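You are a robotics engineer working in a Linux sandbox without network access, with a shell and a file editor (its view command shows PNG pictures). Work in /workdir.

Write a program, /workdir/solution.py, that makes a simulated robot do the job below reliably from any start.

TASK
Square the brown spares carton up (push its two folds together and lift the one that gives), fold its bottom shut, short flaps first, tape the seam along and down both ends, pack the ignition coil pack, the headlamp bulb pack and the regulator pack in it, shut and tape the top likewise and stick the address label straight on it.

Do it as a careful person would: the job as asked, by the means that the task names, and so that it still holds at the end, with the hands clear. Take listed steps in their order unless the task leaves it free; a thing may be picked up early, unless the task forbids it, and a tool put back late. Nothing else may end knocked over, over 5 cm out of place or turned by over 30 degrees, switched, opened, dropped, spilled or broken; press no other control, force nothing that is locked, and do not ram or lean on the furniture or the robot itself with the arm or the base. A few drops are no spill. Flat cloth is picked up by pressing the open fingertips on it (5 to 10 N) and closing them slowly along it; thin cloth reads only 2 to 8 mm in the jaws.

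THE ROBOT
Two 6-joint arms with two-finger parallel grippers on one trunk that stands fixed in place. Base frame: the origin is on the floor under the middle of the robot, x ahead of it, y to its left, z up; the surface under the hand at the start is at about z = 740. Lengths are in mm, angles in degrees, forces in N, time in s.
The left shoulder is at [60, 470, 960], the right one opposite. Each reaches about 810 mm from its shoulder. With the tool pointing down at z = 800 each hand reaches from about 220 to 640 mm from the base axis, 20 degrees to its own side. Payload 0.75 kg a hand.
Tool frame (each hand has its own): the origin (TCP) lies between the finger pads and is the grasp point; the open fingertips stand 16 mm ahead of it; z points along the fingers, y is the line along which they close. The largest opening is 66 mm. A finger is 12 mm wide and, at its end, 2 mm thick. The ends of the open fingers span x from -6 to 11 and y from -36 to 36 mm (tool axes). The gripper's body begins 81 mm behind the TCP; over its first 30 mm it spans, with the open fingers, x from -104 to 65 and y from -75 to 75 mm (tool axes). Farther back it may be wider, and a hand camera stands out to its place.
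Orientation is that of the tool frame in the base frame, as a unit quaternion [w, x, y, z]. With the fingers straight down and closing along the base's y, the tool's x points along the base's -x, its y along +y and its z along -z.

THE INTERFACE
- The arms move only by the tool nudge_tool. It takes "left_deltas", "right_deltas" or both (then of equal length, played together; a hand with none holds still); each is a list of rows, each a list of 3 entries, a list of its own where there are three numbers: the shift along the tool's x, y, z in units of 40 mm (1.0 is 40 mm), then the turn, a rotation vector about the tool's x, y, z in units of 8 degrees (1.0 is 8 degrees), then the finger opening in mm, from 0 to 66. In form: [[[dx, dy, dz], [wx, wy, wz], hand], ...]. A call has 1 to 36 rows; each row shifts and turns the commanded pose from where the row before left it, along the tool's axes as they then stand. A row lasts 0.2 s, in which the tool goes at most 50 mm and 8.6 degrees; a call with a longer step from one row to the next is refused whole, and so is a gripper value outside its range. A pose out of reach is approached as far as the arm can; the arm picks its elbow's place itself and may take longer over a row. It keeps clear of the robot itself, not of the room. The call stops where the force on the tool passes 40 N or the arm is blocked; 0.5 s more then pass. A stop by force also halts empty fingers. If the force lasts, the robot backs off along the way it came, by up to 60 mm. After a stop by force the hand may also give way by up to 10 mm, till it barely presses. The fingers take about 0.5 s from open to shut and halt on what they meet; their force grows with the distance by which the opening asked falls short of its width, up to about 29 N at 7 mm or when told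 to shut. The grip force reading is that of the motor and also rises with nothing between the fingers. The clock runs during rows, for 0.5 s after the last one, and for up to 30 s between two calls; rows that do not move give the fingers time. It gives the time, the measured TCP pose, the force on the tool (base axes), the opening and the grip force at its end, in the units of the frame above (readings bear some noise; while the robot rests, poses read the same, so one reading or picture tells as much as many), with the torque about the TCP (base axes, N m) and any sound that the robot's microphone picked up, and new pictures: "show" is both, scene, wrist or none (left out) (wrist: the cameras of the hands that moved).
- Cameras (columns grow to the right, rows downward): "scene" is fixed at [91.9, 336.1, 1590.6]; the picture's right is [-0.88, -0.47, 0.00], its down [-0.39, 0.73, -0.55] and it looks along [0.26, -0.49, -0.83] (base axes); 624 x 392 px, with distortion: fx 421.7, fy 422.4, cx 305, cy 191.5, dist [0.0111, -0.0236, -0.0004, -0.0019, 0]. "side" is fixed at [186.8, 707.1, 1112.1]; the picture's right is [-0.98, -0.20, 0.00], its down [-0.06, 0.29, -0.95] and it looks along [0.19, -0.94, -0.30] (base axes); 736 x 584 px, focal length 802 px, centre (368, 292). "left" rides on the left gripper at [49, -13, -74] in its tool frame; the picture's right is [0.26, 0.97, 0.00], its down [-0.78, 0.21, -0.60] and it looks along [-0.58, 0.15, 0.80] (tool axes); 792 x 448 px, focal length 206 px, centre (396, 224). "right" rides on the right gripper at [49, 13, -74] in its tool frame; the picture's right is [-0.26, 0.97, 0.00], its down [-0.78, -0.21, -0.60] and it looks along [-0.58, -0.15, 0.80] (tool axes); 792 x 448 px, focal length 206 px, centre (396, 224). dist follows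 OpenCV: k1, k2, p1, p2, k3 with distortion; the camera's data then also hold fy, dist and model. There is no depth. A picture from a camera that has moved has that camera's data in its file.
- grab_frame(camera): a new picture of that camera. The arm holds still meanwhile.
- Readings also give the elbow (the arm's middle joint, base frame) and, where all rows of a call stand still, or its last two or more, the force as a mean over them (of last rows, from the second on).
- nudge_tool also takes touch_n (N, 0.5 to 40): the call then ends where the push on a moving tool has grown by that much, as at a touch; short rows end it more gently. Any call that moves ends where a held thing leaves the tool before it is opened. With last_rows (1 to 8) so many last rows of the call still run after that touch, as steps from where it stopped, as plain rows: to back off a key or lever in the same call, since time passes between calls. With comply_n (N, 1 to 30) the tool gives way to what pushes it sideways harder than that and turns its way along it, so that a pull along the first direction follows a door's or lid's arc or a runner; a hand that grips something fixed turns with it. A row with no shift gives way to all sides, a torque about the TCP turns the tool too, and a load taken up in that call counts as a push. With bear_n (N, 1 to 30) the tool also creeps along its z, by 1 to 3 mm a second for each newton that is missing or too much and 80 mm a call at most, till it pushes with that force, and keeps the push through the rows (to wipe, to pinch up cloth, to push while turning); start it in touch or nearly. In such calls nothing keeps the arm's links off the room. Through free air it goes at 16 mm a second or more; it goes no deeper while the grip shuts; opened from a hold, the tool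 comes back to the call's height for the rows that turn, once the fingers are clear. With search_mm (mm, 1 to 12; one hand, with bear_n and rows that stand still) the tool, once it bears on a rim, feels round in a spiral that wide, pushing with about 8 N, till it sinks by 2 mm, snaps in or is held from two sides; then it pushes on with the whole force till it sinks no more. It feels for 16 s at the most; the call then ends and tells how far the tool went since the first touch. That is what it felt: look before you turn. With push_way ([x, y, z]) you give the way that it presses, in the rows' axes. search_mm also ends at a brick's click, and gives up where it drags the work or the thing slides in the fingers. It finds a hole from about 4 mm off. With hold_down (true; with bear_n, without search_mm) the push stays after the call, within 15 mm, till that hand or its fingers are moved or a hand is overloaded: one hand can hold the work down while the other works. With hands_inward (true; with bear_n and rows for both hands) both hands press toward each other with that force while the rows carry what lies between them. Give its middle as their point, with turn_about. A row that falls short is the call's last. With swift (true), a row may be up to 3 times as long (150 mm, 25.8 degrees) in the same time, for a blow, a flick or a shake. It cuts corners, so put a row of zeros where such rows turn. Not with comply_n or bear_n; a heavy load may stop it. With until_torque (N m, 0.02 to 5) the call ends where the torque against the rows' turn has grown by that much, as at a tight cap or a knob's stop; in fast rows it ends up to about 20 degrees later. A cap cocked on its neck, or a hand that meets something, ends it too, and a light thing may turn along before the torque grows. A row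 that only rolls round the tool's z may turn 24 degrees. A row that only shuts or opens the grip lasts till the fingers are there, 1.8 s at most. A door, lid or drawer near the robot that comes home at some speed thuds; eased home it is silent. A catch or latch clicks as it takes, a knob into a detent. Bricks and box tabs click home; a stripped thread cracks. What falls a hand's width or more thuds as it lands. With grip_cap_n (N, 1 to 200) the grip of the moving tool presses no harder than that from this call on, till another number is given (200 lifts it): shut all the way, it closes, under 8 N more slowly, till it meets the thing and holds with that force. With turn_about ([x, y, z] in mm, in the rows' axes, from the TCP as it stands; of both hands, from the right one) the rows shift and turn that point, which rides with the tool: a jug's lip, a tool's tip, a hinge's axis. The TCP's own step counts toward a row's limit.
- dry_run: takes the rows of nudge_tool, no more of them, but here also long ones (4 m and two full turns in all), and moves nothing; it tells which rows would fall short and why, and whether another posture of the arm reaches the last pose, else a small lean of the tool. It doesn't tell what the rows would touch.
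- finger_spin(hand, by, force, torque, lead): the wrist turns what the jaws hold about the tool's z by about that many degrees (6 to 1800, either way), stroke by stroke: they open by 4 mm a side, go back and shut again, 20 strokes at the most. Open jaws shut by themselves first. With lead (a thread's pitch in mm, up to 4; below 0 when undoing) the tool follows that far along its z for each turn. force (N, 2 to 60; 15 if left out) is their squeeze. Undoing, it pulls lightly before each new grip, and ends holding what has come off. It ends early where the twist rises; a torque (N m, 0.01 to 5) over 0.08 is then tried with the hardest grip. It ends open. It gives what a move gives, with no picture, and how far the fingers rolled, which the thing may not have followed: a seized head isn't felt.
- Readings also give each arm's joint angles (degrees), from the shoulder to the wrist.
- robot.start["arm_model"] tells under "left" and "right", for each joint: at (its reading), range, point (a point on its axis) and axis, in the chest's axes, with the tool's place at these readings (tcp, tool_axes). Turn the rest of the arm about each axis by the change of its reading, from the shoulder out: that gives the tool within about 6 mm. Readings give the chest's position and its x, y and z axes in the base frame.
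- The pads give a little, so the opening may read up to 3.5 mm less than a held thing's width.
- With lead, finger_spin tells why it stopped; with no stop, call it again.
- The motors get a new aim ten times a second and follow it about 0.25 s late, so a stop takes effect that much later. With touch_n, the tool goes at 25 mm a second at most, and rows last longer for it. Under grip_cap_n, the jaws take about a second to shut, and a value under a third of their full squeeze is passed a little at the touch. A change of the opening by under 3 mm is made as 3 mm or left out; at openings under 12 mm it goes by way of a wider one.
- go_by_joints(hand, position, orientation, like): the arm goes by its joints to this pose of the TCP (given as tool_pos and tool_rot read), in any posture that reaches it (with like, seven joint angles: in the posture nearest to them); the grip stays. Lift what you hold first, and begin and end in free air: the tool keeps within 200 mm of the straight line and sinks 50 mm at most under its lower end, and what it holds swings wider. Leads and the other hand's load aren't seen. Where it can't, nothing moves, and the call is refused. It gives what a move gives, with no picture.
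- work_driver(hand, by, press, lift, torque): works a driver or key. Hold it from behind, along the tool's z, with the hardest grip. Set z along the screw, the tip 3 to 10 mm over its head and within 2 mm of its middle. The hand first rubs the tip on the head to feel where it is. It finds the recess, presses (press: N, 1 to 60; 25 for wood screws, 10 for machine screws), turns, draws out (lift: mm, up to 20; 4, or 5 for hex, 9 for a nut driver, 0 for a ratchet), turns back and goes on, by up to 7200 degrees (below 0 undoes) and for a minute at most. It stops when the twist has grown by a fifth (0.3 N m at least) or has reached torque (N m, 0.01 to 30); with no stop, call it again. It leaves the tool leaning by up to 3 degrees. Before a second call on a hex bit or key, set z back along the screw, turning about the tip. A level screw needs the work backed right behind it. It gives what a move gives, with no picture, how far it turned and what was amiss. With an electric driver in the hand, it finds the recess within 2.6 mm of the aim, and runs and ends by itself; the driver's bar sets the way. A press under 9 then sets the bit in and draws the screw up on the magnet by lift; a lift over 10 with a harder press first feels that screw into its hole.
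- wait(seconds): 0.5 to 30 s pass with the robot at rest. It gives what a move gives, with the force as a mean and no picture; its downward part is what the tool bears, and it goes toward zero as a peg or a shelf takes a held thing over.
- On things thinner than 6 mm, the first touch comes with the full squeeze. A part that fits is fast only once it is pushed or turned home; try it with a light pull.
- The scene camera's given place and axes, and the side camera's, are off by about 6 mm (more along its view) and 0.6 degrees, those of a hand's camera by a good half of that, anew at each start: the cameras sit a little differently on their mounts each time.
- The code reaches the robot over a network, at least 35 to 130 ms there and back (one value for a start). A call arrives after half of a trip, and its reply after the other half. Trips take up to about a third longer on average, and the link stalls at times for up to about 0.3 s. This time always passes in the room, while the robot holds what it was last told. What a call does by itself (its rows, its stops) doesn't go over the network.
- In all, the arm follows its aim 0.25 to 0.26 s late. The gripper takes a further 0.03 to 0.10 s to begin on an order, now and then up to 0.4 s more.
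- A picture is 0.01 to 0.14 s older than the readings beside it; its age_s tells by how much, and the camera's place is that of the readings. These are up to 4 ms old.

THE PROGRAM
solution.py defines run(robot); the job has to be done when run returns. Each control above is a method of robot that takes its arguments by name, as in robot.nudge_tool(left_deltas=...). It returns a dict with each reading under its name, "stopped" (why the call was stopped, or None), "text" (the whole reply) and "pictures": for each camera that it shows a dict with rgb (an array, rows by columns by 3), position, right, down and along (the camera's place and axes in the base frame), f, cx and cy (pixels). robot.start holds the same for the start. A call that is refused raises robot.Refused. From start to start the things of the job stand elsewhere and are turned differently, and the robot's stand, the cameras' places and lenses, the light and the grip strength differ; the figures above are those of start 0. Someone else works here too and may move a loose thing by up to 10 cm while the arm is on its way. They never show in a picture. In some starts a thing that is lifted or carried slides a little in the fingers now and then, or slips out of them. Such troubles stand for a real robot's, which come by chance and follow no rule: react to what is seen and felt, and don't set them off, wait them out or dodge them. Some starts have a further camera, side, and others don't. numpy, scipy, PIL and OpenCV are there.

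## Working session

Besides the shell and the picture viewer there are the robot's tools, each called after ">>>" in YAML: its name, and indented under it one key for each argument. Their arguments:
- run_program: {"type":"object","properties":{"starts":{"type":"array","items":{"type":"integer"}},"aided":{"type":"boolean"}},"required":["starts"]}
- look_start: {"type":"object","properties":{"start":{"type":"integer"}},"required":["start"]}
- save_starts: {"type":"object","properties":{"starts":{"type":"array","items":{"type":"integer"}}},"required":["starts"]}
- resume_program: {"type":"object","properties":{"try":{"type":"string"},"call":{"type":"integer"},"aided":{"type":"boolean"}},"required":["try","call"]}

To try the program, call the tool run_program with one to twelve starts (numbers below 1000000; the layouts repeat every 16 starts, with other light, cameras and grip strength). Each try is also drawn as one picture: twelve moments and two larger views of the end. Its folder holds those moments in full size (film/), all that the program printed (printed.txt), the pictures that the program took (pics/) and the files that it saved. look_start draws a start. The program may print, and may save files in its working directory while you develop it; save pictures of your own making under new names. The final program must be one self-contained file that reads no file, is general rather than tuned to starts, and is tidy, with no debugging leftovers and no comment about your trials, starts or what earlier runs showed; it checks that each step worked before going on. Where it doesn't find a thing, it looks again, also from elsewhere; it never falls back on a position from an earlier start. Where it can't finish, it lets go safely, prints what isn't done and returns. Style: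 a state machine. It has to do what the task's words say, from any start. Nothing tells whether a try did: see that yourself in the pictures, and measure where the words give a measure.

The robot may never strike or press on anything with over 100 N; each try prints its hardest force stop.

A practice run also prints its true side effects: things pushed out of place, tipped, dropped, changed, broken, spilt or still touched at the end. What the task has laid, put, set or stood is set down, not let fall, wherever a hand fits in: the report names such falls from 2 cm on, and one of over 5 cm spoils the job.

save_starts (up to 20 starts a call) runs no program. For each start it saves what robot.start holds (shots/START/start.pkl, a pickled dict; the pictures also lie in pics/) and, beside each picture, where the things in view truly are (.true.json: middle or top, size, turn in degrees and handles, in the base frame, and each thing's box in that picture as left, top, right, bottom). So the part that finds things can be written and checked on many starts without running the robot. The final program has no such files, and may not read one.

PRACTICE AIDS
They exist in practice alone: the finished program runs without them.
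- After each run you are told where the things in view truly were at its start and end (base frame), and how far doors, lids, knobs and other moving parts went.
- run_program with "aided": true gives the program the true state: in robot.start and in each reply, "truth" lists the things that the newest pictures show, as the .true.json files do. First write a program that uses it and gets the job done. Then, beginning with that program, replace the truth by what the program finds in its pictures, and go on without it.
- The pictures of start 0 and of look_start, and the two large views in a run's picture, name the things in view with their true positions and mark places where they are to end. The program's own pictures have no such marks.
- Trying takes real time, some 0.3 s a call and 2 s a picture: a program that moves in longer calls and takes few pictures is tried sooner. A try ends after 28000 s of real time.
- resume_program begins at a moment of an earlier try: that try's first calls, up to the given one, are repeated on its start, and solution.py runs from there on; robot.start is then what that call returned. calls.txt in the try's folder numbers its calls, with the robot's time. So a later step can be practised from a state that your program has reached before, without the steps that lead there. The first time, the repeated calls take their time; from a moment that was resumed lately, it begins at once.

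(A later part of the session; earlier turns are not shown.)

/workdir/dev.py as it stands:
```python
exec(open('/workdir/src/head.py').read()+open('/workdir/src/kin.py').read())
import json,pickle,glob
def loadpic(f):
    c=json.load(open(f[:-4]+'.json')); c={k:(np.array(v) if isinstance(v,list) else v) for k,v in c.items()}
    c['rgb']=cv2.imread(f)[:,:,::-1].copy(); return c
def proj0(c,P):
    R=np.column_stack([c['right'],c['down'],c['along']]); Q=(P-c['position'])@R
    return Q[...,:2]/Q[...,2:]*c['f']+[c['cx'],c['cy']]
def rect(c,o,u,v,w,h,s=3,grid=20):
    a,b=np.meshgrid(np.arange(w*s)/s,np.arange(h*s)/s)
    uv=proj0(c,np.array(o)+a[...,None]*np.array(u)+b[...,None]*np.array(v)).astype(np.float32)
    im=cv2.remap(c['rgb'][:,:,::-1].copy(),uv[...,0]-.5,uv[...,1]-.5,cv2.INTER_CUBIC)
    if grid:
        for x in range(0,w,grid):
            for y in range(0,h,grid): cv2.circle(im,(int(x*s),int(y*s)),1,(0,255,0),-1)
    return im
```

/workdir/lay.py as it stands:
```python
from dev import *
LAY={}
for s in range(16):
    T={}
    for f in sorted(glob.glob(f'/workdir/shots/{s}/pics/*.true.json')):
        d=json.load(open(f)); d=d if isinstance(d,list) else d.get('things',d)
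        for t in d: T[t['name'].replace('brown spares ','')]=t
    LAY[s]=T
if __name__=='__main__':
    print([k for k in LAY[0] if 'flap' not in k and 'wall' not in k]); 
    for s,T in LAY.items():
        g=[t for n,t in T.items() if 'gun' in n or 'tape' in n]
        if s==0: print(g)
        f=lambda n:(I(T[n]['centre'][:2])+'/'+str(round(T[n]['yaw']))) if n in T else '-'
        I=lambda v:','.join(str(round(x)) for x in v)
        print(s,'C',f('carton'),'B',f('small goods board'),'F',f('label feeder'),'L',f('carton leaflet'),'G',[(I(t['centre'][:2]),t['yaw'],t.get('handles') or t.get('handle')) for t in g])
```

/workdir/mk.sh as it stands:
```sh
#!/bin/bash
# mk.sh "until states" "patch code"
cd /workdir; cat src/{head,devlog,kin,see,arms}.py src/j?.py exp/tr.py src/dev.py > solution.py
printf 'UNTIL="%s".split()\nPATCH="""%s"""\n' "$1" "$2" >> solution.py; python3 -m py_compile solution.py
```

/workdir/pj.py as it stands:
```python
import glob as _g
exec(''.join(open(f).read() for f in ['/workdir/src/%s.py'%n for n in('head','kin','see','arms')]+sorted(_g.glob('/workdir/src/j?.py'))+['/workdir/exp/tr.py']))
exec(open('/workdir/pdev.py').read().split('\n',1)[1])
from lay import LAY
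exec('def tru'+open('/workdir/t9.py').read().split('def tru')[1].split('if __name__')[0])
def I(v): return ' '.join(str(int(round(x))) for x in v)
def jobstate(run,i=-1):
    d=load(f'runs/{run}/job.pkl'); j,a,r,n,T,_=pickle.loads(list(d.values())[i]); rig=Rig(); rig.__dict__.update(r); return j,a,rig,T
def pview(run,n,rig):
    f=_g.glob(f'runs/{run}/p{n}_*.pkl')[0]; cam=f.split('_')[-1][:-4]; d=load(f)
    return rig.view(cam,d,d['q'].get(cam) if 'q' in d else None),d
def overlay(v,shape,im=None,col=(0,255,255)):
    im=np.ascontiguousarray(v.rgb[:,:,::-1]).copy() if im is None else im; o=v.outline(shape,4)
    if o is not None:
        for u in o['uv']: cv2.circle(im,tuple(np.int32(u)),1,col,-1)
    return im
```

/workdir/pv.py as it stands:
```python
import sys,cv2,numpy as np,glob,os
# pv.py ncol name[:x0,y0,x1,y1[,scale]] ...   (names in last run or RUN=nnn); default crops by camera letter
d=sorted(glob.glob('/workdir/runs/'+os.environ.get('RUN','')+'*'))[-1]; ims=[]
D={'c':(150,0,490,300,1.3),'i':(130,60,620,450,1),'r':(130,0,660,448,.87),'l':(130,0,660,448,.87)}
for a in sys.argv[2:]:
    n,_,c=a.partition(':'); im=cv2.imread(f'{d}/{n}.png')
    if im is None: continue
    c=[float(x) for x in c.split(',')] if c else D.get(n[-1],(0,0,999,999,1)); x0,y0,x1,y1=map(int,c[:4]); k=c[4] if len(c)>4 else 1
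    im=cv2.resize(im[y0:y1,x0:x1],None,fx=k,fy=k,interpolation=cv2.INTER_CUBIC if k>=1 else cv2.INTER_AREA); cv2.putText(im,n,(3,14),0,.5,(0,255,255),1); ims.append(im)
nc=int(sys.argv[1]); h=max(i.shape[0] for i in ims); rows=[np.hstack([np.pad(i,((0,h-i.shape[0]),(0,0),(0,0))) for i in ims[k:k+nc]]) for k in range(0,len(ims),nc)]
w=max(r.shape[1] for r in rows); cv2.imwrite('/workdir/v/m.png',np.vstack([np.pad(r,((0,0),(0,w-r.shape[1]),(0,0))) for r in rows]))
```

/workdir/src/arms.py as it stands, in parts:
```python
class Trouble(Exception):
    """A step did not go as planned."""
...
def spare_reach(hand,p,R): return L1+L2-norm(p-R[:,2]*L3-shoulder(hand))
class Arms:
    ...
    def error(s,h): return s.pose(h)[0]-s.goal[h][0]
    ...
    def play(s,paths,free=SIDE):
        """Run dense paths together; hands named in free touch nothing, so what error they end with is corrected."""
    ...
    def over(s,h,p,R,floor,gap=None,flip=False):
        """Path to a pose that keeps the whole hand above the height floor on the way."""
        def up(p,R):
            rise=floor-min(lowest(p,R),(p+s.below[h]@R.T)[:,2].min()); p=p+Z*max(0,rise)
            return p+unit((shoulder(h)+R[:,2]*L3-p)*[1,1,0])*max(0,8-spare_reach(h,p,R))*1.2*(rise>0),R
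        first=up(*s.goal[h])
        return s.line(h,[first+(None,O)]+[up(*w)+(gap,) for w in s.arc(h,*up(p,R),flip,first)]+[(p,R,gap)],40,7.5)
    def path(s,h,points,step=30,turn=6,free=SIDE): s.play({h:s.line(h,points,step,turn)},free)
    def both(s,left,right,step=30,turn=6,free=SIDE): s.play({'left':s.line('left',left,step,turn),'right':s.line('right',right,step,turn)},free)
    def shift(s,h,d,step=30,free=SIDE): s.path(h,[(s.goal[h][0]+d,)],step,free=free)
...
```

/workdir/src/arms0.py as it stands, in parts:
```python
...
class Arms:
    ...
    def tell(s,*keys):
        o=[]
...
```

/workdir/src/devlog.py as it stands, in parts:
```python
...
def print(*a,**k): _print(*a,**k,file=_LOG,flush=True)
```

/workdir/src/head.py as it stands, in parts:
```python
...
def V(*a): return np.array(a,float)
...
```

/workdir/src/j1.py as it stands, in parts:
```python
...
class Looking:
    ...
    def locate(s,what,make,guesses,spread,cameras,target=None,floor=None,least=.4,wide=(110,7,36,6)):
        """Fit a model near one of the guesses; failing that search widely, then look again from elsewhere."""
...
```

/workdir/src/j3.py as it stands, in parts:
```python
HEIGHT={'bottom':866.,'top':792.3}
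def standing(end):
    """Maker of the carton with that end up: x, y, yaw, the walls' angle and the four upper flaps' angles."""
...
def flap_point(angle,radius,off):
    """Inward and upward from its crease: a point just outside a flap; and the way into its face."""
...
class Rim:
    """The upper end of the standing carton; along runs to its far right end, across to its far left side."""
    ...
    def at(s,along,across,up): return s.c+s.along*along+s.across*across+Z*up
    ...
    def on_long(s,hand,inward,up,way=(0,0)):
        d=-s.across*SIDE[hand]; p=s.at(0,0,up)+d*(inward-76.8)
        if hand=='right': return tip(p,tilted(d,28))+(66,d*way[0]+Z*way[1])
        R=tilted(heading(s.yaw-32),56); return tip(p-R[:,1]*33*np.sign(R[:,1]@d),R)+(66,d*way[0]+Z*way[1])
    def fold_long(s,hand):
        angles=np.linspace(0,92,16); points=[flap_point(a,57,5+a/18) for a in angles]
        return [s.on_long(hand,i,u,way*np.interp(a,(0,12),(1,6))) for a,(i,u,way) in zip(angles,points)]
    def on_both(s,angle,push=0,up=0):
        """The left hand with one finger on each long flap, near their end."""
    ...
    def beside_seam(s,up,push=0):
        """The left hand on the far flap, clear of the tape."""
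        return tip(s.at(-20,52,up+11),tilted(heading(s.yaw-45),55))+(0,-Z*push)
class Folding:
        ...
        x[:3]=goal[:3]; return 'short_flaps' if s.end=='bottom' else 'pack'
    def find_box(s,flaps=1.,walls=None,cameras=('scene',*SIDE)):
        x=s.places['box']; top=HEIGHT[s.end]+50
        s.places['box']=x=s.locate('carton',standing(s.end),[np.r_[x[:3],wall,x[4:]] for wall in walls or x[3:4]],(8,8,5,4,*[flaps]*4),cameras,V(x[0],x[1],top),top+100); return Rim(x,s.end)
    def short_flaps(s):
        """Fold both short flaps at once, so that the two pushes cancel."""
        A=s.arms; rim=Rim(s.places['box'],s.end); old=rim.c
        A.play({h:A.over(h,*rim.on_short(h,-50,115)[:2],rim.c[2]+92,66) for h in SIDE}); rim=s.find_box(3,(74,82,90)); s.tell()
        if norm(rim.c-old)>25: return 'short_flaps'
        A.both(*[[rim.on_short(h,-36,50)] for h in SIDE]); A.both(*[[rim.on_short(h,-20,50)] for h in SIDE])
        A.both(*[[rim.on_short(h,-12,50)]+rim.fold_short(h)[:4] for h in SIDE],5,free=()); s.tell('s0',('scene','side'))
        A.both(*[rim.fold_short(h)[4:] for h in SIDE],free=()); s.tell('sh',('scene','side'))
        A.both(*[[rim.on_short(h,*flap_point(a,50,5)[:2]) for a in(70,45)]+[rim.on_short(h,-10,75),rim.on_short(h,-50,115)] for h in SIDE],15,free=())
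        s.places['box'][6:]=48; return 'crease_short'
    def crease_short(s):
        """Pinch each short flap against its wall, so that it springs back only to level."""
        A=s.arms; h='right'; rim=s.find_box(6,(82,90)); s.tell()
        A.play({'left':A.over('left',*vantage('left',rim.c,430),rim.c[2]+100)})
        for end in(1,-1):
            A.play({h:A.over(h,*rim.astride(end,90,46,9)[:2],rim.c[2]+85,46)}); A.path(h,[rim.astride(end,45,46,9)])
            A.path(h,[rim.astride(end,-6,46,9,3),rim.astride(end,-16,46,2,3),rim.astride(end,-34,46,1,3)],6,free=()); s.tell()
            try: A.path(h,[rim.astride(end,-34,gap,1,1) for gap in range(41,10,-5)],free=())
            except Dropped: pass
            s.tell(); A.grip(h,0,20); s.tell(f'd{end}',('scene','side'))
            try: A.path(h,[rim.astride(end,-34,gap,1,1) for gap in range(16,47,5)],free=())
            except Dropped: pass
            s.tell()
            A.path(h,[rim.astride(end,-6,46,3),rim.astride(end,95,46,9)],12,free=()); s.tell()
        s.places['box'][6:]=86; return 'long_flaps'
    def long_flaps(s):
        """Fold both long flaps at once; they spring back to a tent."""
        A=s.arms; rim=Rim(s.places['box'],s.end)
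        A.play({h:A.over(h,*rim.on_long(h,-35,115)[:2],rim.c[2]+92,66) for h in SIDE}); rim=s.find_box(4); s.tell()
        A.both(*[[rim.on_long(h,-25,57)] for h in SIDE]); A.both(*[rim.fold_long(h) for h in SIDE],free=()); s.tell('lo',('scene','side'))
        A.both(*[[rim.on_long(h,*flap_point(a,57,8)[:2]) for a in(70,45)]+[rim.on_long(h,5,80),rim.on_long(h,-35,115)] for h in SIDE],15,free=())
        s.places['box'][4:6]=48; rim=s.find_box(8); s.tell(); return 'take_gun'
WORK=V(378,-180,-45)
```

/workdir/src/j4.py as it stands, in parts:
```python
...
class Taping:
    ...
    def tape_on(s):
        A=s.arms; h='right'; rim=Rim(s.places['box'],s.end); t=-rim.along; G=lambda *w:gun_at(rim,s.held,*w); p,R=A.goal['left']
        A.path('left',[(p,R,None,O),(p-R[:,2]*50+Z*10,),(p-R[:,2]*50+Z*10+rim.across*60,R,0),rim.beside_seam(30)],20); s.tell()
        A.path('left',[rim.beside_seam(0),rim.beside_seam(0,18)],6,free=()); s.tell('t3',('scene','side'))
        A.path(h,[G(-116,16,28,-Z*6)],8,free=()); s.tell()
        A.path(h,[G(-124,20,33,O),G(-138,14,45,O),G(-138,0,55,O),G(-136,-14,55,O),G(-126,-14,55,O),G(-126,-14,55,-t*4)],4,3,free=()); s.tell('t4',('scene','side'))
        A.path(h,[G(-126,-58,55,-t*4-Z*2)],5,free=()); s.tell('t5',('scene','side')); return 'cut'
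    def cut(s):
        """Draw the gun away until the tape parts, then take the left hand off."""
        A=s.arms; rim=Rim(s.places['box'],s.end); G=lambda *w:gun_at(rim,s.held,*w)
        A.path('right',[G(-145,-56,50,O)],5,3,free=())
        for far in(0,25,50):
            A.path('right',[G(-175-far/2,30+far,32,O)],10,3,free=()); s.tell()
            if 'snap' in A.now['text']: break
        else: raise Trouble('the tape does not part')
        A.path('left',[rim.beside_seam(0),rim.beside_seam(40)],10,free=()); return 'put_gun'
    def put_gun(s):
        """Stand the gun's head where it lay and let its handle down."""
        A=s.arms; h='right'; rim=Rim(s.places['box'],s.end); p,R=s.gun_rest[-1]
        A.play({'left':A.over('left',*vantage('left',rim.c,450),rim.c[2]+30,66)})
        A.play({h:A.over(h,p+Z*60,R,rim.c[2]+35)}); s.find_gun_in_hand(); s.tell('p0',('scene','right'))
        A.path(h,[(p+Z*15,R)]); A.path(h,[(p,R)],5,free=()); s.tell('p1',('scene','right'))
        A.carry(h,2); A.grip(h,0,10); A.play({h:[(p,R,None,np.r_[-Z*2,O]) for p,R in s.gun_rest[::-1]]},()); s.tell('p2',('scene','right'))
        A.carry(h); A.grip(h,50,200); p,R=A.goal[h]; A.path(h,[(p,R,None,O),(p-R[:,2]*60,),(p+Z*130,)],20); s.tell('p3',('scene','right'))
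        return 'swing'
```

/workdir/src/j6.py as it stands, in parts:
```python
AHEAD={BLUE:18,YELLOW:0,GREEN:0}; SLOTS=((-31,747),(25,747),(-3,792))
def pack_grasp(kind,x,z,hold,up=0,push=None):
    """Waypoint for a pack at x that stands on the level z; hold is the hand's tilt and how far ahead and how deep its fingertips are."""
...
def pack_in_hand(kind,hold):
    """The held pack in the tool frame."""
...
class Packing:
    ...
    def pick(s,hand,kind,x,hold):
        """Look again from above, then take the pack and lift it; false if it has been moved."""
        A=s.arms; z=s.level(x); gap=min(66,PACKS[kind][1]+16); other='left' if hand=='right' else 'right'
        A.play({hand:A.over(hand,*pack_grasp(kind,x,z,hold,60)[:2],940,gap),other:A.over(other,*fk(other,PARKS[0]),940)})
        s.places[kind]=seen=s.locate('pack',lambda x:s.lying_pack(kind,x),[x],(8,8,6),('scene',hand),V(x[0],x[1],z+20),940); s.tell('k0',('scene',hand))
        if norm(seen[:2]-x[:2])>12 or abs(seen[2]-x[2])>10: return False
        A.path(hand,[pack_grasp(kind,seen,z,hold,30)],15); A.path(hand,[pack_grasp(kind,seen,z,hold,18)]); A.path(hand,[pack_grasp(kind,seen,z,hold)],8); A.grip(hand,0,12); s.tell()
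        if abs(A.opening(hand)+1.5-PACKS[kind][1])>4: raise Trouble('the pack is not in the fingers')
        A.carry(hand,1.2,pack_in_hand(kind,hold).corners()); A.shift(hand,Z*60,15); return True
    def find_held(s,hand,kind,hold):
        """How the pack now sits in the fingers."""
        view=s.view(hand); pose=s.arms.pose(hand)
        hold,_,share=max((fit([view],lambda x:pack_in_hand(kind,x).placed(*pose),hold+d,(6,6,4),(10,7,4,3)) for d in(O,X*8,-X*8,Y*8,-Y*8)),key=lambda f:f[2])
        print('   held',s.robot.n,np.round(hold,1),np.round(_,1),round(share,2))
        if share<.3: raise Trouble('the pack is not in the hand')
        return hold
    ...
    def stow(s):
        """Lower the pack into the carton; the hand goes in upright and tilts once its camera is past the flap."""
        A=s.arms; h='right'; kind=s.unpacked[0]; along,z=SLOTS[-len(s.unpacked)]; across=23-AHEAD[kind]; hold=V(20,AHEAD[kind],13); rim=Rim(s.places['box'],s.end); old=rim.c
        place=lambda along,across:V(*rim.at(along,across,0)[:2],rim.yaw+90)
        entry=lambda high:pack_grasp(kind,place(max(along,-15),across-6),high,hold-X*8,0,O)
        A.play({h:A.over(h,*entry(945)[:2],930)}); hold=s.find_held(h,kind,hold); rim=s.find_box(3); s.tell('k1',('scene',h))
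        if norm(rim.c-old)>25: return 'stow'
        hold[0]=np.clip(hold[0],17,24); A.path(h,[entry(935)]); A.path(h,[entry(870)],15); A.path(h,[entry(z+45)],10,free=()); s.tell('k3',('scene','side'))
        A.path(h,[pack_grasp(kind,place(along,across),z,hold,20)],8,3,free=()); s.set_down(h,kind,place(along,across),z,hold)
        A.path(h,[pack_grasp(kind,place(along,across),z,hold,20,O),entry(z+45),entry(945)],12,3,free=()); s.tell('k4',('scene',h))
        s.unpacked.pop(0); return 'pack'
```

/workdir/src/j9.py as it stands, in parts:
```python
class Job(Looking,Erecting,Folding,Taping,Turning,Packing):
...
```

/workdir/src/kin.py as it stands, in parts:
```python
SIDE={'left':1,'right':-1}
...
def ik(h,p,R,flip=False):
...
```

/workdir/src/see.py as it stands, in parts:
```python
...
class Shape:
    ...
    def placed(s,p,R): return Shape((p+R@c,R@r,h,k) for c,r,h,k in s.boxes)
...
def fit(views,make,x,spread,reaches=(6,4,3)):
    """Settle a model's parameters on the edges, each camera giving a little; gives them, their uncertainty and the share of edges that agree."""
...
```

```bash
cd /workdir; python3 - <<'E'
def sub(f,*pairs):
    f='/workdir/src/'+f; s=open(f).read()
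    for a,b in zip(pairs[::2],pairs[1::2]):
        assert a in s,(f,a); s=s.replace(a,b)
    open(f,'w').write(s)
import inspect
open('/workdir/ed.py','w').write('''def sub(f,*pairs):
    f='/workdir/src/'+f; s=open(f).read()
    for a,b in zip(pairs[::2],pairs[1::2]):
        assert a in s,(f,a); s=s.replace(a,b)
    open(f,'w').write(s)
''')
sub('arms.py',"    def both(s,",'''    def approach(s,h,points,step=15):
        """Stop at each waypoint of a straight way and correct the error, so as to arrive exactly."""
        for w in points: s.trust[h]=max(s.trust[h],.85); s.path(h,[w],step)
    def both(s,''')
sub('j6.py',"A.path(hand,[pack_grasp(kind,seen,z,hold,30)],15); A.path(hand,[pack_grasp(kind,seen,z,hold,18)]); A.path(hand,[pack_grasp(kind,seen,z,hold)],8);","A.approach(hand,[pack_grasp(kind,seen,z,hold,up) for up in(40,hold[2]+8,5,0)]);",
"""        hold,_,share=max((fit([view],lambda x:pack_in_hand(kind,x).placed(*pose),hold+d,(6,6,4),(10,7,4,3)) for d in(O,X*8,-X*8,Y*8,-Y*8)),key=lambda f:f[2])
""","""        fits=[fit([view],lambda x:pack_in_hand(kind,x).placed(*pose),hold+d,(6,6,4),(10,7,4,3)) for d in(O,X*8,-X*8,Y*8,-Y*8,-Z*6)]
        hold,_,share=fits[0] if fits[0][2]>.48 else max(fits,key=lambda f:f[2])
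""","hold[0]=np.clip(hold[0],17,24); A.path(h,[entry(935)]); A.path(h,[entry(870)],15);","hold=np.clip(hold,(17,AHEAD[kind]-10,4),(24,AHEAD[kind]+7,16)); A.approach(h,[entry(935),entry(900)]); A.path(h,[entry(870)],15);")
sub('j4.py',"return 'swing'","return 'swing' if s.end=='bottom' else 'take_label'","G(-126,-58,55","G(-126,-55,55","G(-145,-56,50,O)","G(-145,-53,50,O)")
E
python3 mock.py 093 -1 short_flaps 10 | grep -v 'not in the fingers'; ./mk.sh 'take_label' ""
```

```text
short_flaps calls 6 t 17 {'left': 22, 'jump': 6, 'stand': 32, 'right': 26}
crease_short calls 21 t 50 {'left': 48, 'jump': 11, 'stand': 39, 'right': 26}
long_flaps calls 25 t 60 {'left': 10, 'jump': 8, 'stand': 70, 'right': 35}
take_gun calls 33 t 77 {'right': 26, 'jump': 5, 'stand': 98}
aim_gun calls 34 t 85 {'right': 25, 'jump': 11, 'stand': 99, 'left': 19}
hold_flaps calls 36 t 89 {'left': 25, 'jump': 3, 'stand': 36}
tape calls 42 t 105 {'right': 63, 'jump': 4, 'stand': 99}
tape_on calls 48 t 130 {'left': 15, 'jump': 27, 'stand': 36, 'right': 29}
cut calls 51 t 138 {'right': 35, 'jump': 2, 'stand': 60, 'left': 15}
put_gun calls 60 t 160 {'left': 18, 'jump': 7, 'stand': 98, 'right': 24}
```

>>> resume_program:
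  try: "093_start10"
  call: 375
  aided: true

```text
start 10: the program ran to its end; ended at 711 s after 126 calls; force stops 0; side effects: pk carton right top is still touched; pk gun is still touched; pk carton back top is still touched; picture: runs/094_start10/film.png
truly, at the start (base frame, mm): brown spares carton middle [472.0, -208.0, 742.0], turned -94.0 degrees; ignition coil pack middle [372.0, 110.0, 770.0], turned -75.0 degrees; brown spares carton inside top [428.0, -205.0, 818.0], turned -94.0 degrees; headlamp bulb pack middle [356.0, -6.0, 771.0], turned -75.0 degrees; regulator pack middle [443.0, 17.0, 767.0], turned -75.0 degrees; address label middle [567.0, 110.0, 815.0], turned -80.0 degrees; brown spares carton back bottom flap middle [374.0, -352.0, 751.0], turned to 0.0 degrees (shut 90.0, open 0.0); small goods board middle [389.0, 44.0, 744.0], turned -75.0 degrees; brown spares carton front bottom flap middle [384.0, -202.0, 742.0], turned to 0.0 degrees (shut 90.0, open 0.0); brown spares carton back wall middle [463.0, -358.0, 751.0], turned to 178.0 degrees (shut 90.0, open 0.0); brown spares carton left bottom flap middle [390.0, -168.0, 748.0], turned to 0.0 degrees (shut 90.0, open 0.0); brown spares carton left wall middle [475.0, -173.0, 748.0], turned to 2.0 degrees (shut 90.0, open 0.0); brown spares carton back top flap middle [551.0, -364.0, 751.0], turned to 0.0 degrees (shut 90.0, open 0.0); brown spares carton front top flap middle [561.0, -214.0, 742.0], turned to 0.0 degrees (shut 90.0, open 0.0); brown spares carton left top flap middle [559.0, -179.0, 748.0], turned to 0.0 degrees (shut 90.0, open 0.0); label feeder middle [593.0, 115.0, 777.0], turned -80.0 degrees
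truly, at the end (base frame, mm): brown spares carton middle [267.0, -311.0, 792.0], turned 128.0 degrees; headlamp bulb pack middle [356.0, -268.0, 769.0], turned 39.0 degrees; regulator pack middle [339.0, -249.0, 808.0], turned -139.0 degrees; address label middle [567.0, 110.0, 815.0], turned -80.0 degrees; brown spares carton right top flap middle [278.0, -199.0, 822.0], turned to 116.3 degrees (shut 90.0, open 0.0); brown spares carton right wall middle [255.0, -173.0, 792.0], turned to 87.4 degrees (shut 90.0, open 0.0); red tape gun middle [100.0, -121.0, 1060.0], turned -28.0 degrees; brown spares carton back top flap middle [386.0, -208.0, 881.0], turned to -4.7 degrees (shut 90.0, open 0.0); brown spares carton back wall middle [383.0, -210.0, 792.0], turned to 92.6 degrees (shut 90.0, open 0.0); brown spares carton front top flap middle [291.0, -292.0, 866.0], turned to 53.6 degrees (shut 90.0, open 0.0); brown spares carton left top flap middle [370.0, -320.0, 835.0], turned to 97.0 degrees (shut 90.0, open 0.0); brown spares carton left bottom flap middle [370.0, -319.0, 746.0], turned to 89.7 degrees (shut 90.0, open 0.0); brown spares carton left wall middle [395.0, -348.0, 792.0], turned to 87.4 degrees (shut 90.0, open 0.0); small goods board middle [389.0, 54.0, 744.0], turned -79.0 degrees; label feeder middle [593.0, 115.0, 777.0], turned -80.0 degrees
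truly, parts that move: brown spares carton back bottom flap turns from 90 (shut) to 0 (open) degrees: 0 at the start, 0 to 90.4 on the way, 90 at the end; brown spares carton front bottom flap turns from 90 (shut) to 0 (open) degrees: 0 at the start, 0 to 90.3 on the way, 90.1 at the end; brown spares carton back wall turns from 90 (shut) to 0 (open) degrees: 178 at the start, 92.5 to 178 on the way, 92.6 at the end; brown spares carton left bottom flap turns from 90 (shut) to 0 (open) degrees: 0 at the start, 0 to 91.5 on the way, 89.7 at the end; brown spares carton left wall turns from 90 (shut) to 0 (open) degrees: 2 at the start, 2 to 87.5 on the way, 87.4 at the end; brown spares carton back top flap turns from 90 (shut) to 0 (open) degrees: 0 at the start, -4.7 to 6.6 on the way, -4.7 at the end; brown spares carton front top flap turns from 90 (shut) to 0 (open) degrees: 0 at the start, -0.4 to 90.9 on the way, 53.6 at the end; brown spares carton left top flap turns from 90 (shut) to 0 (open) degrees: 0 at the start, 0 to 172 on the way, 97 at the end
```

```bash
cd /workdir; cut -c1-200 runs/094_*/log.txt | sed 's/ B [-0-9/]* T/ T/; s/hz 1.00 th 8.//' | head -70; python3 pv.py 3 shi d-1i loi shc d-1c loc
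```

```text
resumed (np.float64(0.2999999999999545), '/workdir/runs/093_start10/job.pkl')
== short_flaps call 375 t=542 real=0
   found 379 [373.1, -201.9, -45.7, 92.4, 0.9, 2.3, 7.3, -0.1] [0.8 0.8] 0.58
   T  c 372 -198 792 l 134/-0  T 0/0/0/0 | l e 1 1 -3 f -1 2 0 g66 r e 2 -2 0 f 0 0 -2 g66
   T s0 c 370 -198 792 l 133/-0  T 0/0/16/16 | l e -7 0 -3 f 4 -4 -2 g66 r e 4 -8 0 f -3 5 -3 g66
   T sh c 370 -198 792 l 133/-0  T 0/0/86/94 | l e 2 1 -3 f -1 1 -2 g66 r e 2 -6 0 f -1 3 -4 g66
== crease_short call 389 t=563 real=30
   found 392 [372.9, -204.0, -46.8, 92.5, -1.4, 1.1, 41.1, 44.2] [0.8 0.8] 0.54
   T  c 370 -198 792 l 133/0  T 0/0/43/48 | l e 0 -1 -5 f -2 3 2 g66 r e -1 -3 1 f -1 1 -1 g66
   T  c 370 -198 792 l 133/0  T 0/0/131/48 | l e 2 2 0 f 0 -1 -1 g66 r e -1 2 -1 f 0 -1 -2 g46
  STOP 399 stopped in row 8 (right hand): the held thing left the tool; the commanded pose is now the measured one
   T  c 371 -198 792 l 133/0  T 0/0/166/48 | l e 3 1 2 f 0 0 -1 g66 r e 0 0 0 f 0 0 -2 g12
   T d1 c 370 -196 792 l 132/0  T 0/0/172/48 | l e 2 2 1 f 1 -2 -1 g66 r e 0 0 0 f 1 0 -2 g7
   T  c 370 -196 792 l 133/0  T 0/0/133/48 | l e 2 2 1 f 1 -2 -1 g66 r e -1 1 0 f -1 -1 1 g46
   T  c 370 -196 792 l 133/0  T 0/0/97/48 | l e 2 2 1 f 1 -3 -1 g66 r e 0 -1 -1 f 0 1 0 g46
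   T  c 370 -197 792 l 132/0  T 0/0/97/131 | l e 2 2 1 f 1 -3 -2 g66 r e -2 2 0 f 0 -1 -2 g46
  STOP 412 stopped in row 8 (right hand): the held thing left the tool; the commanded pose is now the measured one
   T  c 375 -204 792 l 132/0  T 0/0/97/168 | l e 2 2 1 f 1 -3 -2 g66 r e 0 0 0 f 0 0 -2 g11
   T d-1 c 375 -204 792 l 131/0  T 0/0/97/172 | l e 2 2 1 f 1 -3 -2 g66 r e 0 0 0 f 1 0 -2 g8
   T  c 375 -204 792 l 131/0  T 0/0/97/136 | l e 2 2 2 f 1 -3 -2 g66 r e 0 -1 0 f 1 1 -2 g46
   T  c 375 -204 792 l 131/0  T 0/0/97/96 | l e 2 2 2 f 1 -3 -2 g66 r e -2 1 -2 f 0 -2 2 g46
== long_flaps call 419 t=603 real=94
   found 424 [376.7, -205.1, -48.9, 94.5, 1.2, 1.5, 90.2, 93.0] [0.9 1.2] 0.66
   T  c 375 -204 792 l 131/-0  T 0/0/97/96 | l e 3 4 -12 f -1 0 3 g66 r e -1 -1 3 f 2 1 -4 g66
   T lo c 372 -206 792 l 131/0  T 90/7/97/96 | l e 49 27 -3 f -4 -12 -7 g64 r e -4 0 -1 f 4 1 -8 g66
   found 433 [349.6, -221.2, -46.7, 94.4, 47.6, 44.0, 88.5, 93.2] [0.9 1.2] 0.43
   T  c 348 -219 792 l 133/0  T 46/3/97/96 | l e 4 3 -20 f -2 2 6 g66 r e 1 -3 0 f -1 1 -1 g66
== take_gun call 430 t=616 real=122
   found 437 [523.4, -556.9, 12.2] [1.2 1.2] 0.72
   T  c 348 -219 792 l 133/0  T 46/3/97/96 | l e 4 3 -16 f -2 2 5 g66 r e 1 4 -5 f -2 -2 1 g50
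   T  c 348 -219 792 l 133/0  T 46/3/97/96 | l e 5 3 -15 f -2 2 5 g66 r e 4 1 0 f -3 -1 2 g22
   T g1 c 348 -219 792 l 133/0  ro 475 -31 -49 gt 0 2 1 T 46/3/97/96 | l e 5 3 -14 f -2 2 4 g66 r e -3 0 -5 f -2 0 4 g22
   T g2 c 348 -219 792 l 133/0  ro 479 -26 -21 gt 0 0 0 T 46/3/97/96 | l e 5 3 -14 f -2 2 4 g66 r e 1 0 -4 f -2 0 2 g22
== aim_gun call 448 t=640 real=147
   held 451 [61.4  0.7  0.   3.9 -1.   5.7] [0.3 0.3 0.2 1.1 0.9 1.1] 0.67
   T g3 c 306 -236 792 l 151/-0  ro 196 47 -16 gt 0 2 0 T 46/2/97/96 | l e -3 0 -11 f -1 2 2 g66 r e 1 0 -1 f -1 -1 0 g22
   held 456 [61.1 -0.1 -0.1  3.  -1.4  5.6] [0.3 0.3 0.2 1.1 0.9 1.1] 0.61
   found 459 [306.9, -238.4, -30.1, 91.6, 47.2, 44.7, 84.6, 97.8] [1.1 1. ] 0.47
   T  c 306 -236 792 l 151/-0  ro 198 -13 -17 gt 0 1 0 T 46/2/97/96 | l e -3 0 -11 f -1 2 2 g66 r e 1 0 -1 f -1 -1 0 g22
== hold_flaps call 452 t=649 real=182
   T h0 c 306 -236 792 l 151/-0  ro 201 -14 -17 gt 0 1 1 T 90/2/97/96 | l e -2 3 -3 f 3 -6 -17 g33 r e 0 1 -3 f -2 -1 2 g22
== tape call 462 t=659 real=192
   T  c 307 -236 792 l 151/-0  ro 129 1 -50 gt 0 1 0 T 90/2/98/96 | l e -2 3 -3 f 2 -6 -17 g33 r e -1 1 -1 f 0 -1 1 g22
   >> 468 heard: rip
   T t0 c 306 -235 793 l 151/-0  ro 125 -6 -51 gt 0 0 6 T 91/2/99/96 | l e -2 3 -3 f 3 -6 -17 g33 r e 0 -5 1 f -4 9 -2 g23
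   T  c 306 -236 793 l 151/-0  ro 126 -5 -1 gt 0 1 7 T 91/2/101/96 | l e -2 3 -3 f 3 -6 -17 g33 r e -1 -5 1 f -5 8 -2 g23
   T t1 c 307 -236 792 l 151/-0  ro 102 -4 19 gt 0 1 1 T 91/2/107/96 | l e -1 3 -3 f 2 -6 -18 g33 r e -2 -4 0 f 1 2 -9 g22
   >> 476 heard: snap
   T t2 c 307 -236 792 l 151/-0  ro -25 -5 19 gt 0 0 2 T 91/2/112/96 | l e -1 3 -3 f 2 -5 -18 g33 r e 1 -6 1 f -2 6 -14 g22
== tape_on call 476 t=676 real=231
   T  c 325 -260 792 l 129/-0  ro -54 9 19 gt 0 1 1 T 91/-1/107/96 | l e -10 -2 2 f 2 -2 -1 g0 r e 0 -5 1 f -2 6 -15 g22
   T t3 c 326 -261 792 l 129/-0  ro -54 10 19 gt 0 1 2 T 91/-4/106/116 | l e -10 3 -21 f 1 2 -10 g0 r e 0 -4 1 f -1 6 -15 g22
   T  c 326 -261 792 l 129/-0  ro -156 4 5 gt 0 1 1 T 54/-5/97/116 | l e -10 3 -21 f 1 3 -10 g0 r e -4 -4 -9 f 0 3 -4 g22
   T t4 c 325 -261 792 l 129/-0  ro -146 6 -8 gt 0 1 -1 T 54/-5/97/116 | l e -10 3 -21 f 1 2 -11 g0 r e 5 -6 -2 f 2 1 -3 g22
   T t5 c 325 -261 792 l 129/-0  ro -144 8 -46 gt 0 1 0 T 54/-5/97/116 | l e -10 4 -21 f 1 2 -11 g0 r e 7 -6 2 f 0 1 -9 g22
== cut call 490 t=703 real=294
   T  c 325 -261 792 l 129/-0  ro -203 11 29 gt 0 2 1 T 54/-5/97/116 | l e -10 4 -21 f 1 2 -11 g0 r e -2 -2 -3 f 1 4 -4 g22
   T  c 325 -261 792 l 129/-0  ro -218 10 53 gt 0 1 1 T 54/-5/97/116 | l e -10 4 -21 f 1 2 -11 g0 r e -2 -2 -4 f 1 3 -2 g22
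   T  c 325 -261 792 l 129/-0  ro -232 11 76 gt 0 2 0 T 54/-5/97/116 | l e -10 4 -21 f 1 2 -11 g0 r e -2 -3 -5 f 0 2 -1 g22
    step(s)
  File "solution.py", line 895, in step
    s.state=getattr(s,s.state)()
  File "solution.py", line 751, in cut
    else: raise Trouble('the tape does not part')
<run_path>.Trouble: the tape does not part
   T end c 325 -261 792 l 129/-0  ro -232 10 76 gt 0 1 1 T 54/-5/97/116 | l e -10 4 -21 f 1 2 -11 g0 r e -2 -3 -5 f 0 2 -1 g22
== end call 501 t=710 real=313
```

View /workdir/v/m.png

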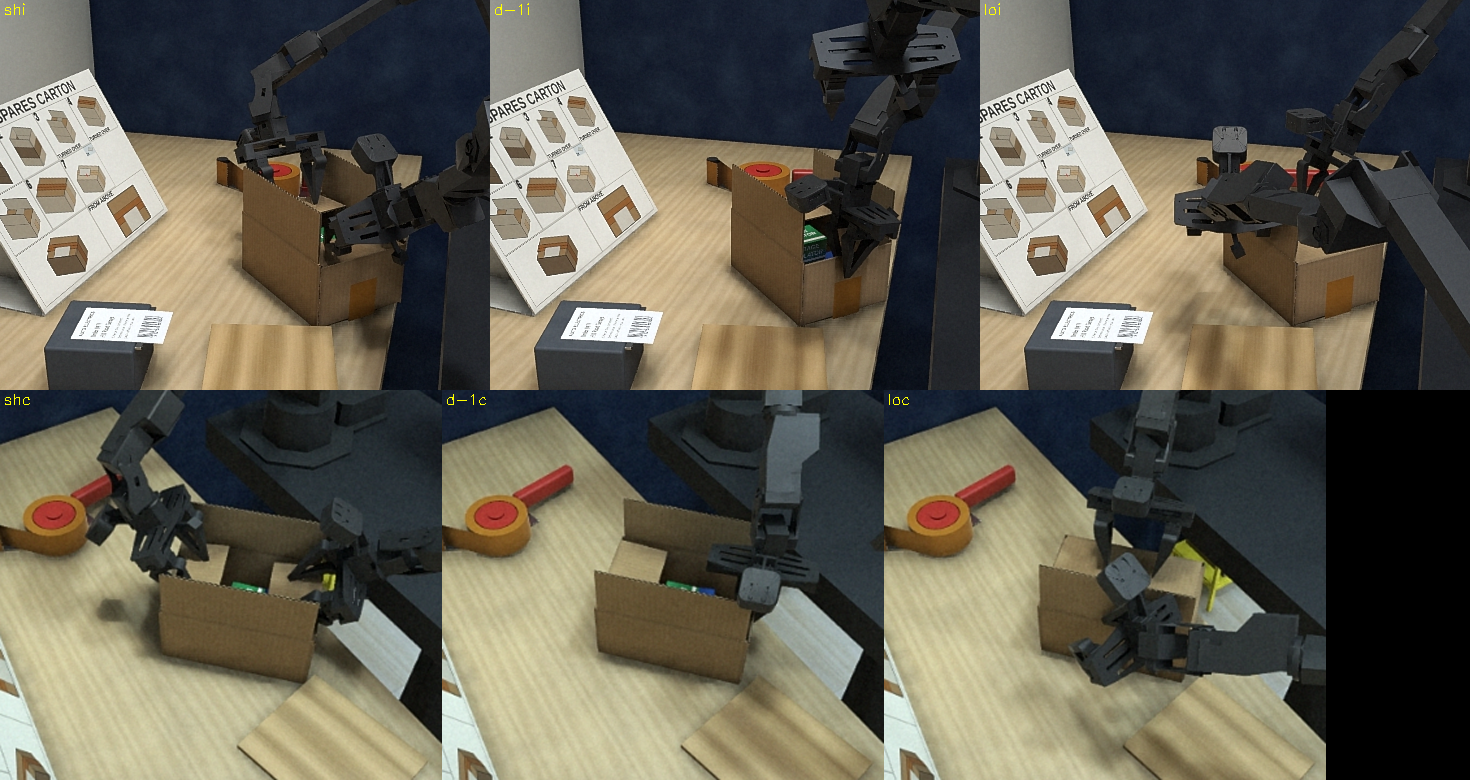

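```bash
cd /workdir
python3 - <<'E'
from pj import *
for end,x in(('top',V(376.7,-205,-48.9,94)),('bottom',V(345,-213,-37,88)),('top',V(378,-180,-45,90))):
    rim=Rim(x,end)
    for al in(0,-55):
        W=[rim.on_long('left',-35,115),rim.on_long('left',-25,57)]+rim.fold_long('left')[::5]
        print(end,al,[int(spare_reach('left',w[0]+rim.along*al,w[1])) for w in W],I(ik('left',W[2][0]+rim.along*al,W[2][1])))
E
cat > exp/x.py <<'E'
def g(s):
    A=s.arms; rim=Rim(s.places['box'],s.end)
    A.play({h:A.over(h,*rim.on_long(h,-35,115)[:2],rim.c[2]+92,66) for h in SIDE}); rim=s.find_box(4); s.tell()
    A.both(*[[rim.on_long(h,-25,57)] for h in SIDE]); s.tell('l0',('scene','side'))
    for a,b in((0,2),(2,4),(4,6),(6,9),(9,12)):
        A.both(*[rim.fold_long(h)[a:b] for h in SIDE],free=()); s.tell(f'l{b}',('scene','side','left'))
Job.g=g; JOB.state='g'
E
./mk.sh '' "$(cat exp/x.py)"
```

```text
top 0 [10, 19, 20, 19, 19, 19] 49 58 41 45 38 -57
top -55 [64, 74, 74, 74, 74, 74] 49 44 69 61 30 -76
bottom 0 [48, 63, 57, 48, 44, 44] 56 40 62 26 26 -31
bottom -55 [97, 113, 107, 98, 93, 93] 58 29 81 32 18 -38
top 0 [43, 52, 51, 49, 48, 47] 48 49 59 52 30 -65
top -55 [96, 106, 106, 104, 102, 101] 48 38 80 69 25 -84
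```

>>> resume_program:
  try: "094_start10"
  call: 419
  aided: true

```text
start 10: the program ran to its end; ended at 616 s after 28 calls; force stops 0; side effects: pk carton back top is still touched; pk carton front top is still touched; picture: runs/095_start10/film.png
truly, at the start (base frame, mm): brown spares carton middle [472.0, -208.0, 742.0], turned -94.0 degrees; ignition coil pack middle [372.0, 110.0, 770.0], turned -75.0 degrees; brown spares carton inside top [428.0, -205.0, 818.0], turned -94.0 degrees; headlamp bulb pack middle [356.0, -6.0, 771.0], turned -75.0 degrees; regulator pack middle [443.0, 17.0, 767.0], turned -75.0 degrees; address label middle [567.0, 110.0, 815.0], turned -80.0 degrees; brown spares carton back bottom flap middle [374.0, -352.0, 751.0], turned to 0.0 degrees (shut 90.0, open 0.0); small goods board middle [389.0, 44.0, 744.0], turned -75.0 degrees; brown spares carton front bottom flap middle [384.0, -202.0, 742.0], turned to 0.0 degrees (shut 90.0, open 0.0); brown spares carton back wall middle [463.0, -358.0, 751.0], turned to 178.0 degrees (shut 90.0, open 0.0); brown spares carton left bottom flap middle [390.0, -168.0, 748.0], turned to 0.0 degrees (shut 90.0, open 0.0); brown spares carton left wall middle [475.0, -173.0, 748.0], turned to 2.0 degrees (shut 90.0, open 0.0); brown spares carton back top flap middle [551.0, -364.0, 751.0], turned to 0.0 degrees (shut 90.0, open 0.0); brown spares carton front top flap middle [561.0, -214.0, 742.0], turned to 0.0 degrees (shut 90.0, open 0.0); brown spares carton left top flap middle [559.0, -179.0, 748.0], turned to 0.0 degrees (shut 90.0, open 0.0); label feeder middle [593.0, 115.0, 777.0], turned -80.0 degrees
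truly, at the end (base frame, mm): brown spares carton middle [320.0, -256.0, 792.0], turned 131.0 degrees; regulator pack middle [390.0, -190.0, 808.0], turned -136.0 degrees; address label middle [567.0, 110.0, 815.0], turned -80.0 degrees; brown spares carton front top flap middle [346.0, -234.0, 860.0], turned to 63.3 degrees (shut 90.0, open 0.0); brown spares carton back top flap middle [422.0, -159.0, 879.0], turned to 18.5 degrees (shut 90.0, open 0.0); brown spares carton back wall middle [432.0, -151.0, 792.0], turned to 92.5 degrees (shut 90.0, open 0.0); brown spares carton right top flap middle [328.0, -147.0, 835.0], turned to 96.2 degrees (shut 90.0, open 0.0); brown spares carton left top flap middle [423.0, -260.0, 835.0], turned to 97.0 degrees (shut 90.0, open 0.0); brown spares carton right wall middle [302.0, -119.0, 792.0], turned to 87.5 degrees (shut 90.0, open 0.0); brown spares carton left wall middle [449.0, -288.0, 792.0], turned to 87.5 degrees (shut 90.0, open 0.0); small goods board middle [389.0, 54.0, 744.0], turned -79.0 degrees; label feeder middle [593.0, 115.0, 777.0], turned -80.0 degrees; carton leaflet middle [813.0, -215.0, 873.0], turned -96.0 degrees; red tape gun middle [490.0, -569.0, 769.0], turned 12.0 degrees
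truly, parts that move: brown spares carton back bottom flap turns from 90 (shut) to 0 (open) degrees: 0 at the start, 0 to 90 on the way, 90 at the end; brown spares carton front bottom flap turns from 90 (shut) to 0 (open) degrees: 0 at the start, 0 to 90.3 on the way, 90.1 at the end; brown spares carton back wall turns from 90 (shut) to 0 (open) degrees: 178 at the start, 92.5 to 178 on the way, 92.5 at the end; brown spares carton left bottom flap turns from 90 (shut) to 0 (open) degrees: 0 at the start, 0 to 90 on the way, 89.8 at the end; brown spares carton left wall turns from 90 (shut) to 0 (open) degrees: 2 at the start, 2 to 87.5 on the way, 87.5 at the end; brown spares carton back top flap turns from 90 (shut) to 0 (open) degrees: 0 at the start, 0 to 18.7 on the way, 18.5 at the end; brown spares carton front top flap turns from 90 (shut) to 0 (open) degrees: 0 at the start, -0.4 to 63.3 on the way, 63.3 at the end; brown spares carton left top flap turns from 90 (shut) to 0 (open) degrees: 0 at the start, 0 to 172 on the way, 97 at the end
```

```bash
cd /workdir; cut -c1-200 runs/095_*/log.txt | sed 's/ B [-0-9/]* T/ T/; s/hz 1.00 th 8.//' | head -70; python3 pv.py 3 l4i:230,120,560,400,1.4 l9i:230,120,560,400,1.4 l12l
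```

```text
resumed (np.float64(0.20000000000000284), '/workdir/runs/094_start10/job.pkl')
== g call 419 t=603 real=0
   found 423 [376.6, -204.5, -48.8, 94.7, 1.2, 1.6, 90.2, 93.4] [0.9 1.2] 0.65
   T  c 375 -204 792 l 131/-0  T 0/0/97/96 | l e 3 3 -12 f -2 2 3 g66 r e -2 0 3 f 3 1 -4 g66
   T l0 c 375 -204 792 l 131/-0  T 0/0/97/96 | l e -3 -1 -7 f -1 2 2 g66 r e -3 -1 0 f 3 2 -4 g66
   T l2 c 375 -204 792 l 131/0  T 8/5/97/96 | l e -2 -1 -8 f -4 0 3 g65 r e 0 2 0 f 1 -2 3 g66
   T l4 c 376 -203 792 l 131/0  T 19/10/97/96 | l e 3 4 -6 f -3 -8 -1 g65 r e 1 2 0 f 1 0 1 g66
   T l6 c 376 -203 792 l 131/0  T 30/15/97/96 | l e 9 8 -5 f -2 -11 -4 g65 r e 0 1 -1 f 2 2 0 g66
   T l9 c 376 -204 792 l 131/-0  T 46/19/97/96 | l e 22 15 -5 f -3 -12 -6 g65 r e 0 0 -2 f 1 1 -1 g66
   T l12 c 376 -204 792 l 131/0  T 63/18/97/96 | l e 35 23 -3 f -2 -16 -9 g65 r e -1 -1 -2 f 2 0 -4 g66
== end call 447 t=616 real=32
```

View /workdir/v/m.png

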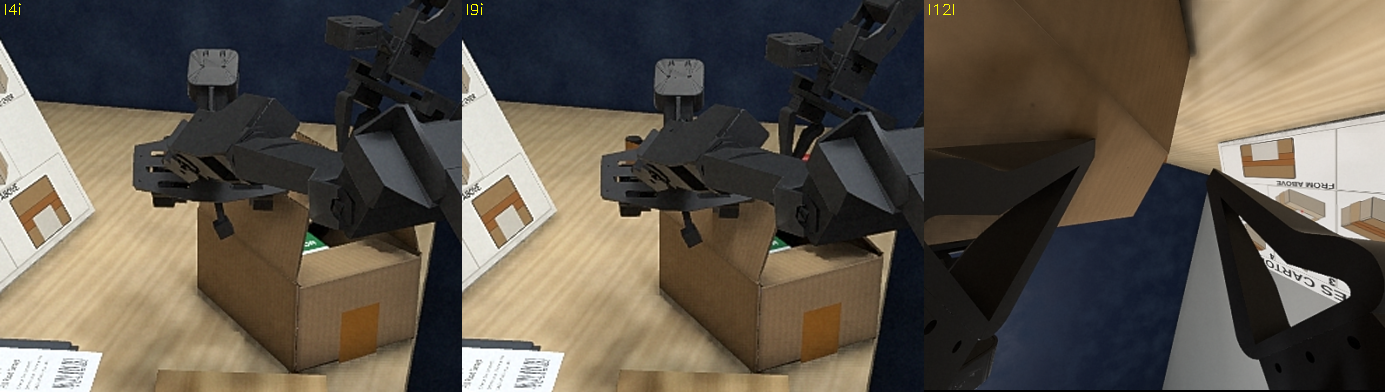

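```bash
cd /workdir; python3 - <<'E'
from ed import sub
sub('j3.py',"p=s.at(0,0,up)+d*(inward-76.8)","p=s.at(-50,0,up)+d*(inward-76.8)",
"""    def fold_long(s,hand):
        angles=np.linspace(0,92,16); points=[flap_point(a,57,5+a/18) for a in angles]
        return [s.on_long(hand,i,u,way*np.interp(a,(0,12),(1,6))) for a,(i,u,way) in zip(angles,points)]
""","""    def fold_long(s,hand,angle,push):
        inward,up,way=flap_point(angle,np.interp(angle,(0,45),(62,57)),5+angle/18); return s.on_long(hand,inward,up,way*push*min(1,.2+angle/15))
""",
"""        A.both(*[[rim.on_long(h,-25,57)] for h in SIDE]); A.both(*[rim.fold_long(h) for h in SIDE],free=()); s.tell('lo',('scene','side'))
""","""        for up in(90,62): A.both(*[[rim.on_long(h,-25,up)] for h in SIDE])
        push={'left':7,'right':6}
        for angles in((0,6,12,18),(24,30),(36,42),(49,56,63),(70,77,84,92)):
            A.both(*[[rim.fold_long(h,a,push[h]) for a in angles] for h in SIDE],free=()); s.tell('lo',('scene','side'))
            for h in SIDE: push[h]=np.clip(push[h]+A.error(h)@rim.across*SIDE[h]/4,5,12)
""",
"s.places['box'][4:6]=48; rim=s.find_box(8); s.tell(); return 'take_gun'","""s.find_box(8,[{4:a,5:b} for a in(48,8) for b in(48,8)]); s.tell()
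        if s.places['box'][4:6].min()<36: raise Trouble('a long flap is not folded')
        return 'take_gun'""",
"""    def find_box(s,flaps=1.,walls=None,cameras=('scene',*SIDE)):
        x=s.places['box']; top=HEIGHT[s.end]+50
        s.places['box']=x=s.locate('carton',standing(s.end),[np.r_[x[:3],wall,x[4:]] for wall in walls or x[3:4]],(8,8,5,4,*[flaps]*4),cameras,V(x[0],x[1],top),top+100); return Rim(x,s.end)""",
"""    def find_box(s,flaps=1.,variants=({},)):
        \"\"\"Look for the standing carton; each variant is a guess at some of its angles.\"\"\"
        x=s.places['box']; top=HEIGHT[s.end]+50; guesses=[V(*[v.get(i,a) for i,a in enumerate(x)]) for v in variants]
        s.places['box']=x=s.locate('carton',standing(s.end),guesses,(8,8,5,4,*[flaps]*4),('scene',*SIDE),V(x[0],x[1],top),top+100); return Rim(x,s.end)""",
"s.find_box(3,(74,82,90))","s.find_box(3,[{3:a} for a in((74,82,90) if s.end=='bottom' else(90,))])","s.find_box(6,(82,90))","s.find_box(6,[{3:82},{3:90}])")
E
python3 mock.py 094 2 long_flaps 8 | grep -v 'not in the fingers'; ./mk.sh 'take_label' ""
```

```text
long_flaps calls 9 t 12 {'left': 13, 'jump': 12, 'stand': 43, 'right': 31}
take_gun calls 17 t 29 {'right': 26, 'jump': 5, 'stand': 98}
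aim_gun calls 18 t 36 {'right': 25, 'jump': 11, 'stand': 92, 'left': 29}
hold_flaps calls 20 t 41 {'left': 23, 'jump': 3, 'stand': 30}
tape calls 26 t 57 {'right': 64, 'jump': 4, 'stand': 99}
tape_on calls 32 t 82 {'left': 14, 'jump': 27, 'stand': 30, 'right': 28}
cut calls 35 t 90 {'right': 34, 'jump': 2, 'stand': 60, 'left': 14}
put_gun calls 43 t 111 {'left': 18, 'jump': 7, 'stand': 98, 'right': 24}
```

```bash
cd /workdir; python3 - <<'E'
from ed import sub
sub('j3.py',"s.at(-20,52,up+11)","s.at(-45,52,up+11)")
E
python3 mock.py 094 2 long_flaps 8 | grep -v 'not in the fingers' | tail -3; ./mk.sh 'take_label' ""
```

```text
tape_on calls 32 t 82 {'left': 20, 'jump': 30, 'stand': 30, 'right': 28}
cut calls 35 t 90 {'right': 34, 'jump': 2, 'stand': 60, 'left': 20}
put_gun calls 43 t 111 {'left': 24, 'jump': 7, 'stand': 98, 'right': 24}
```

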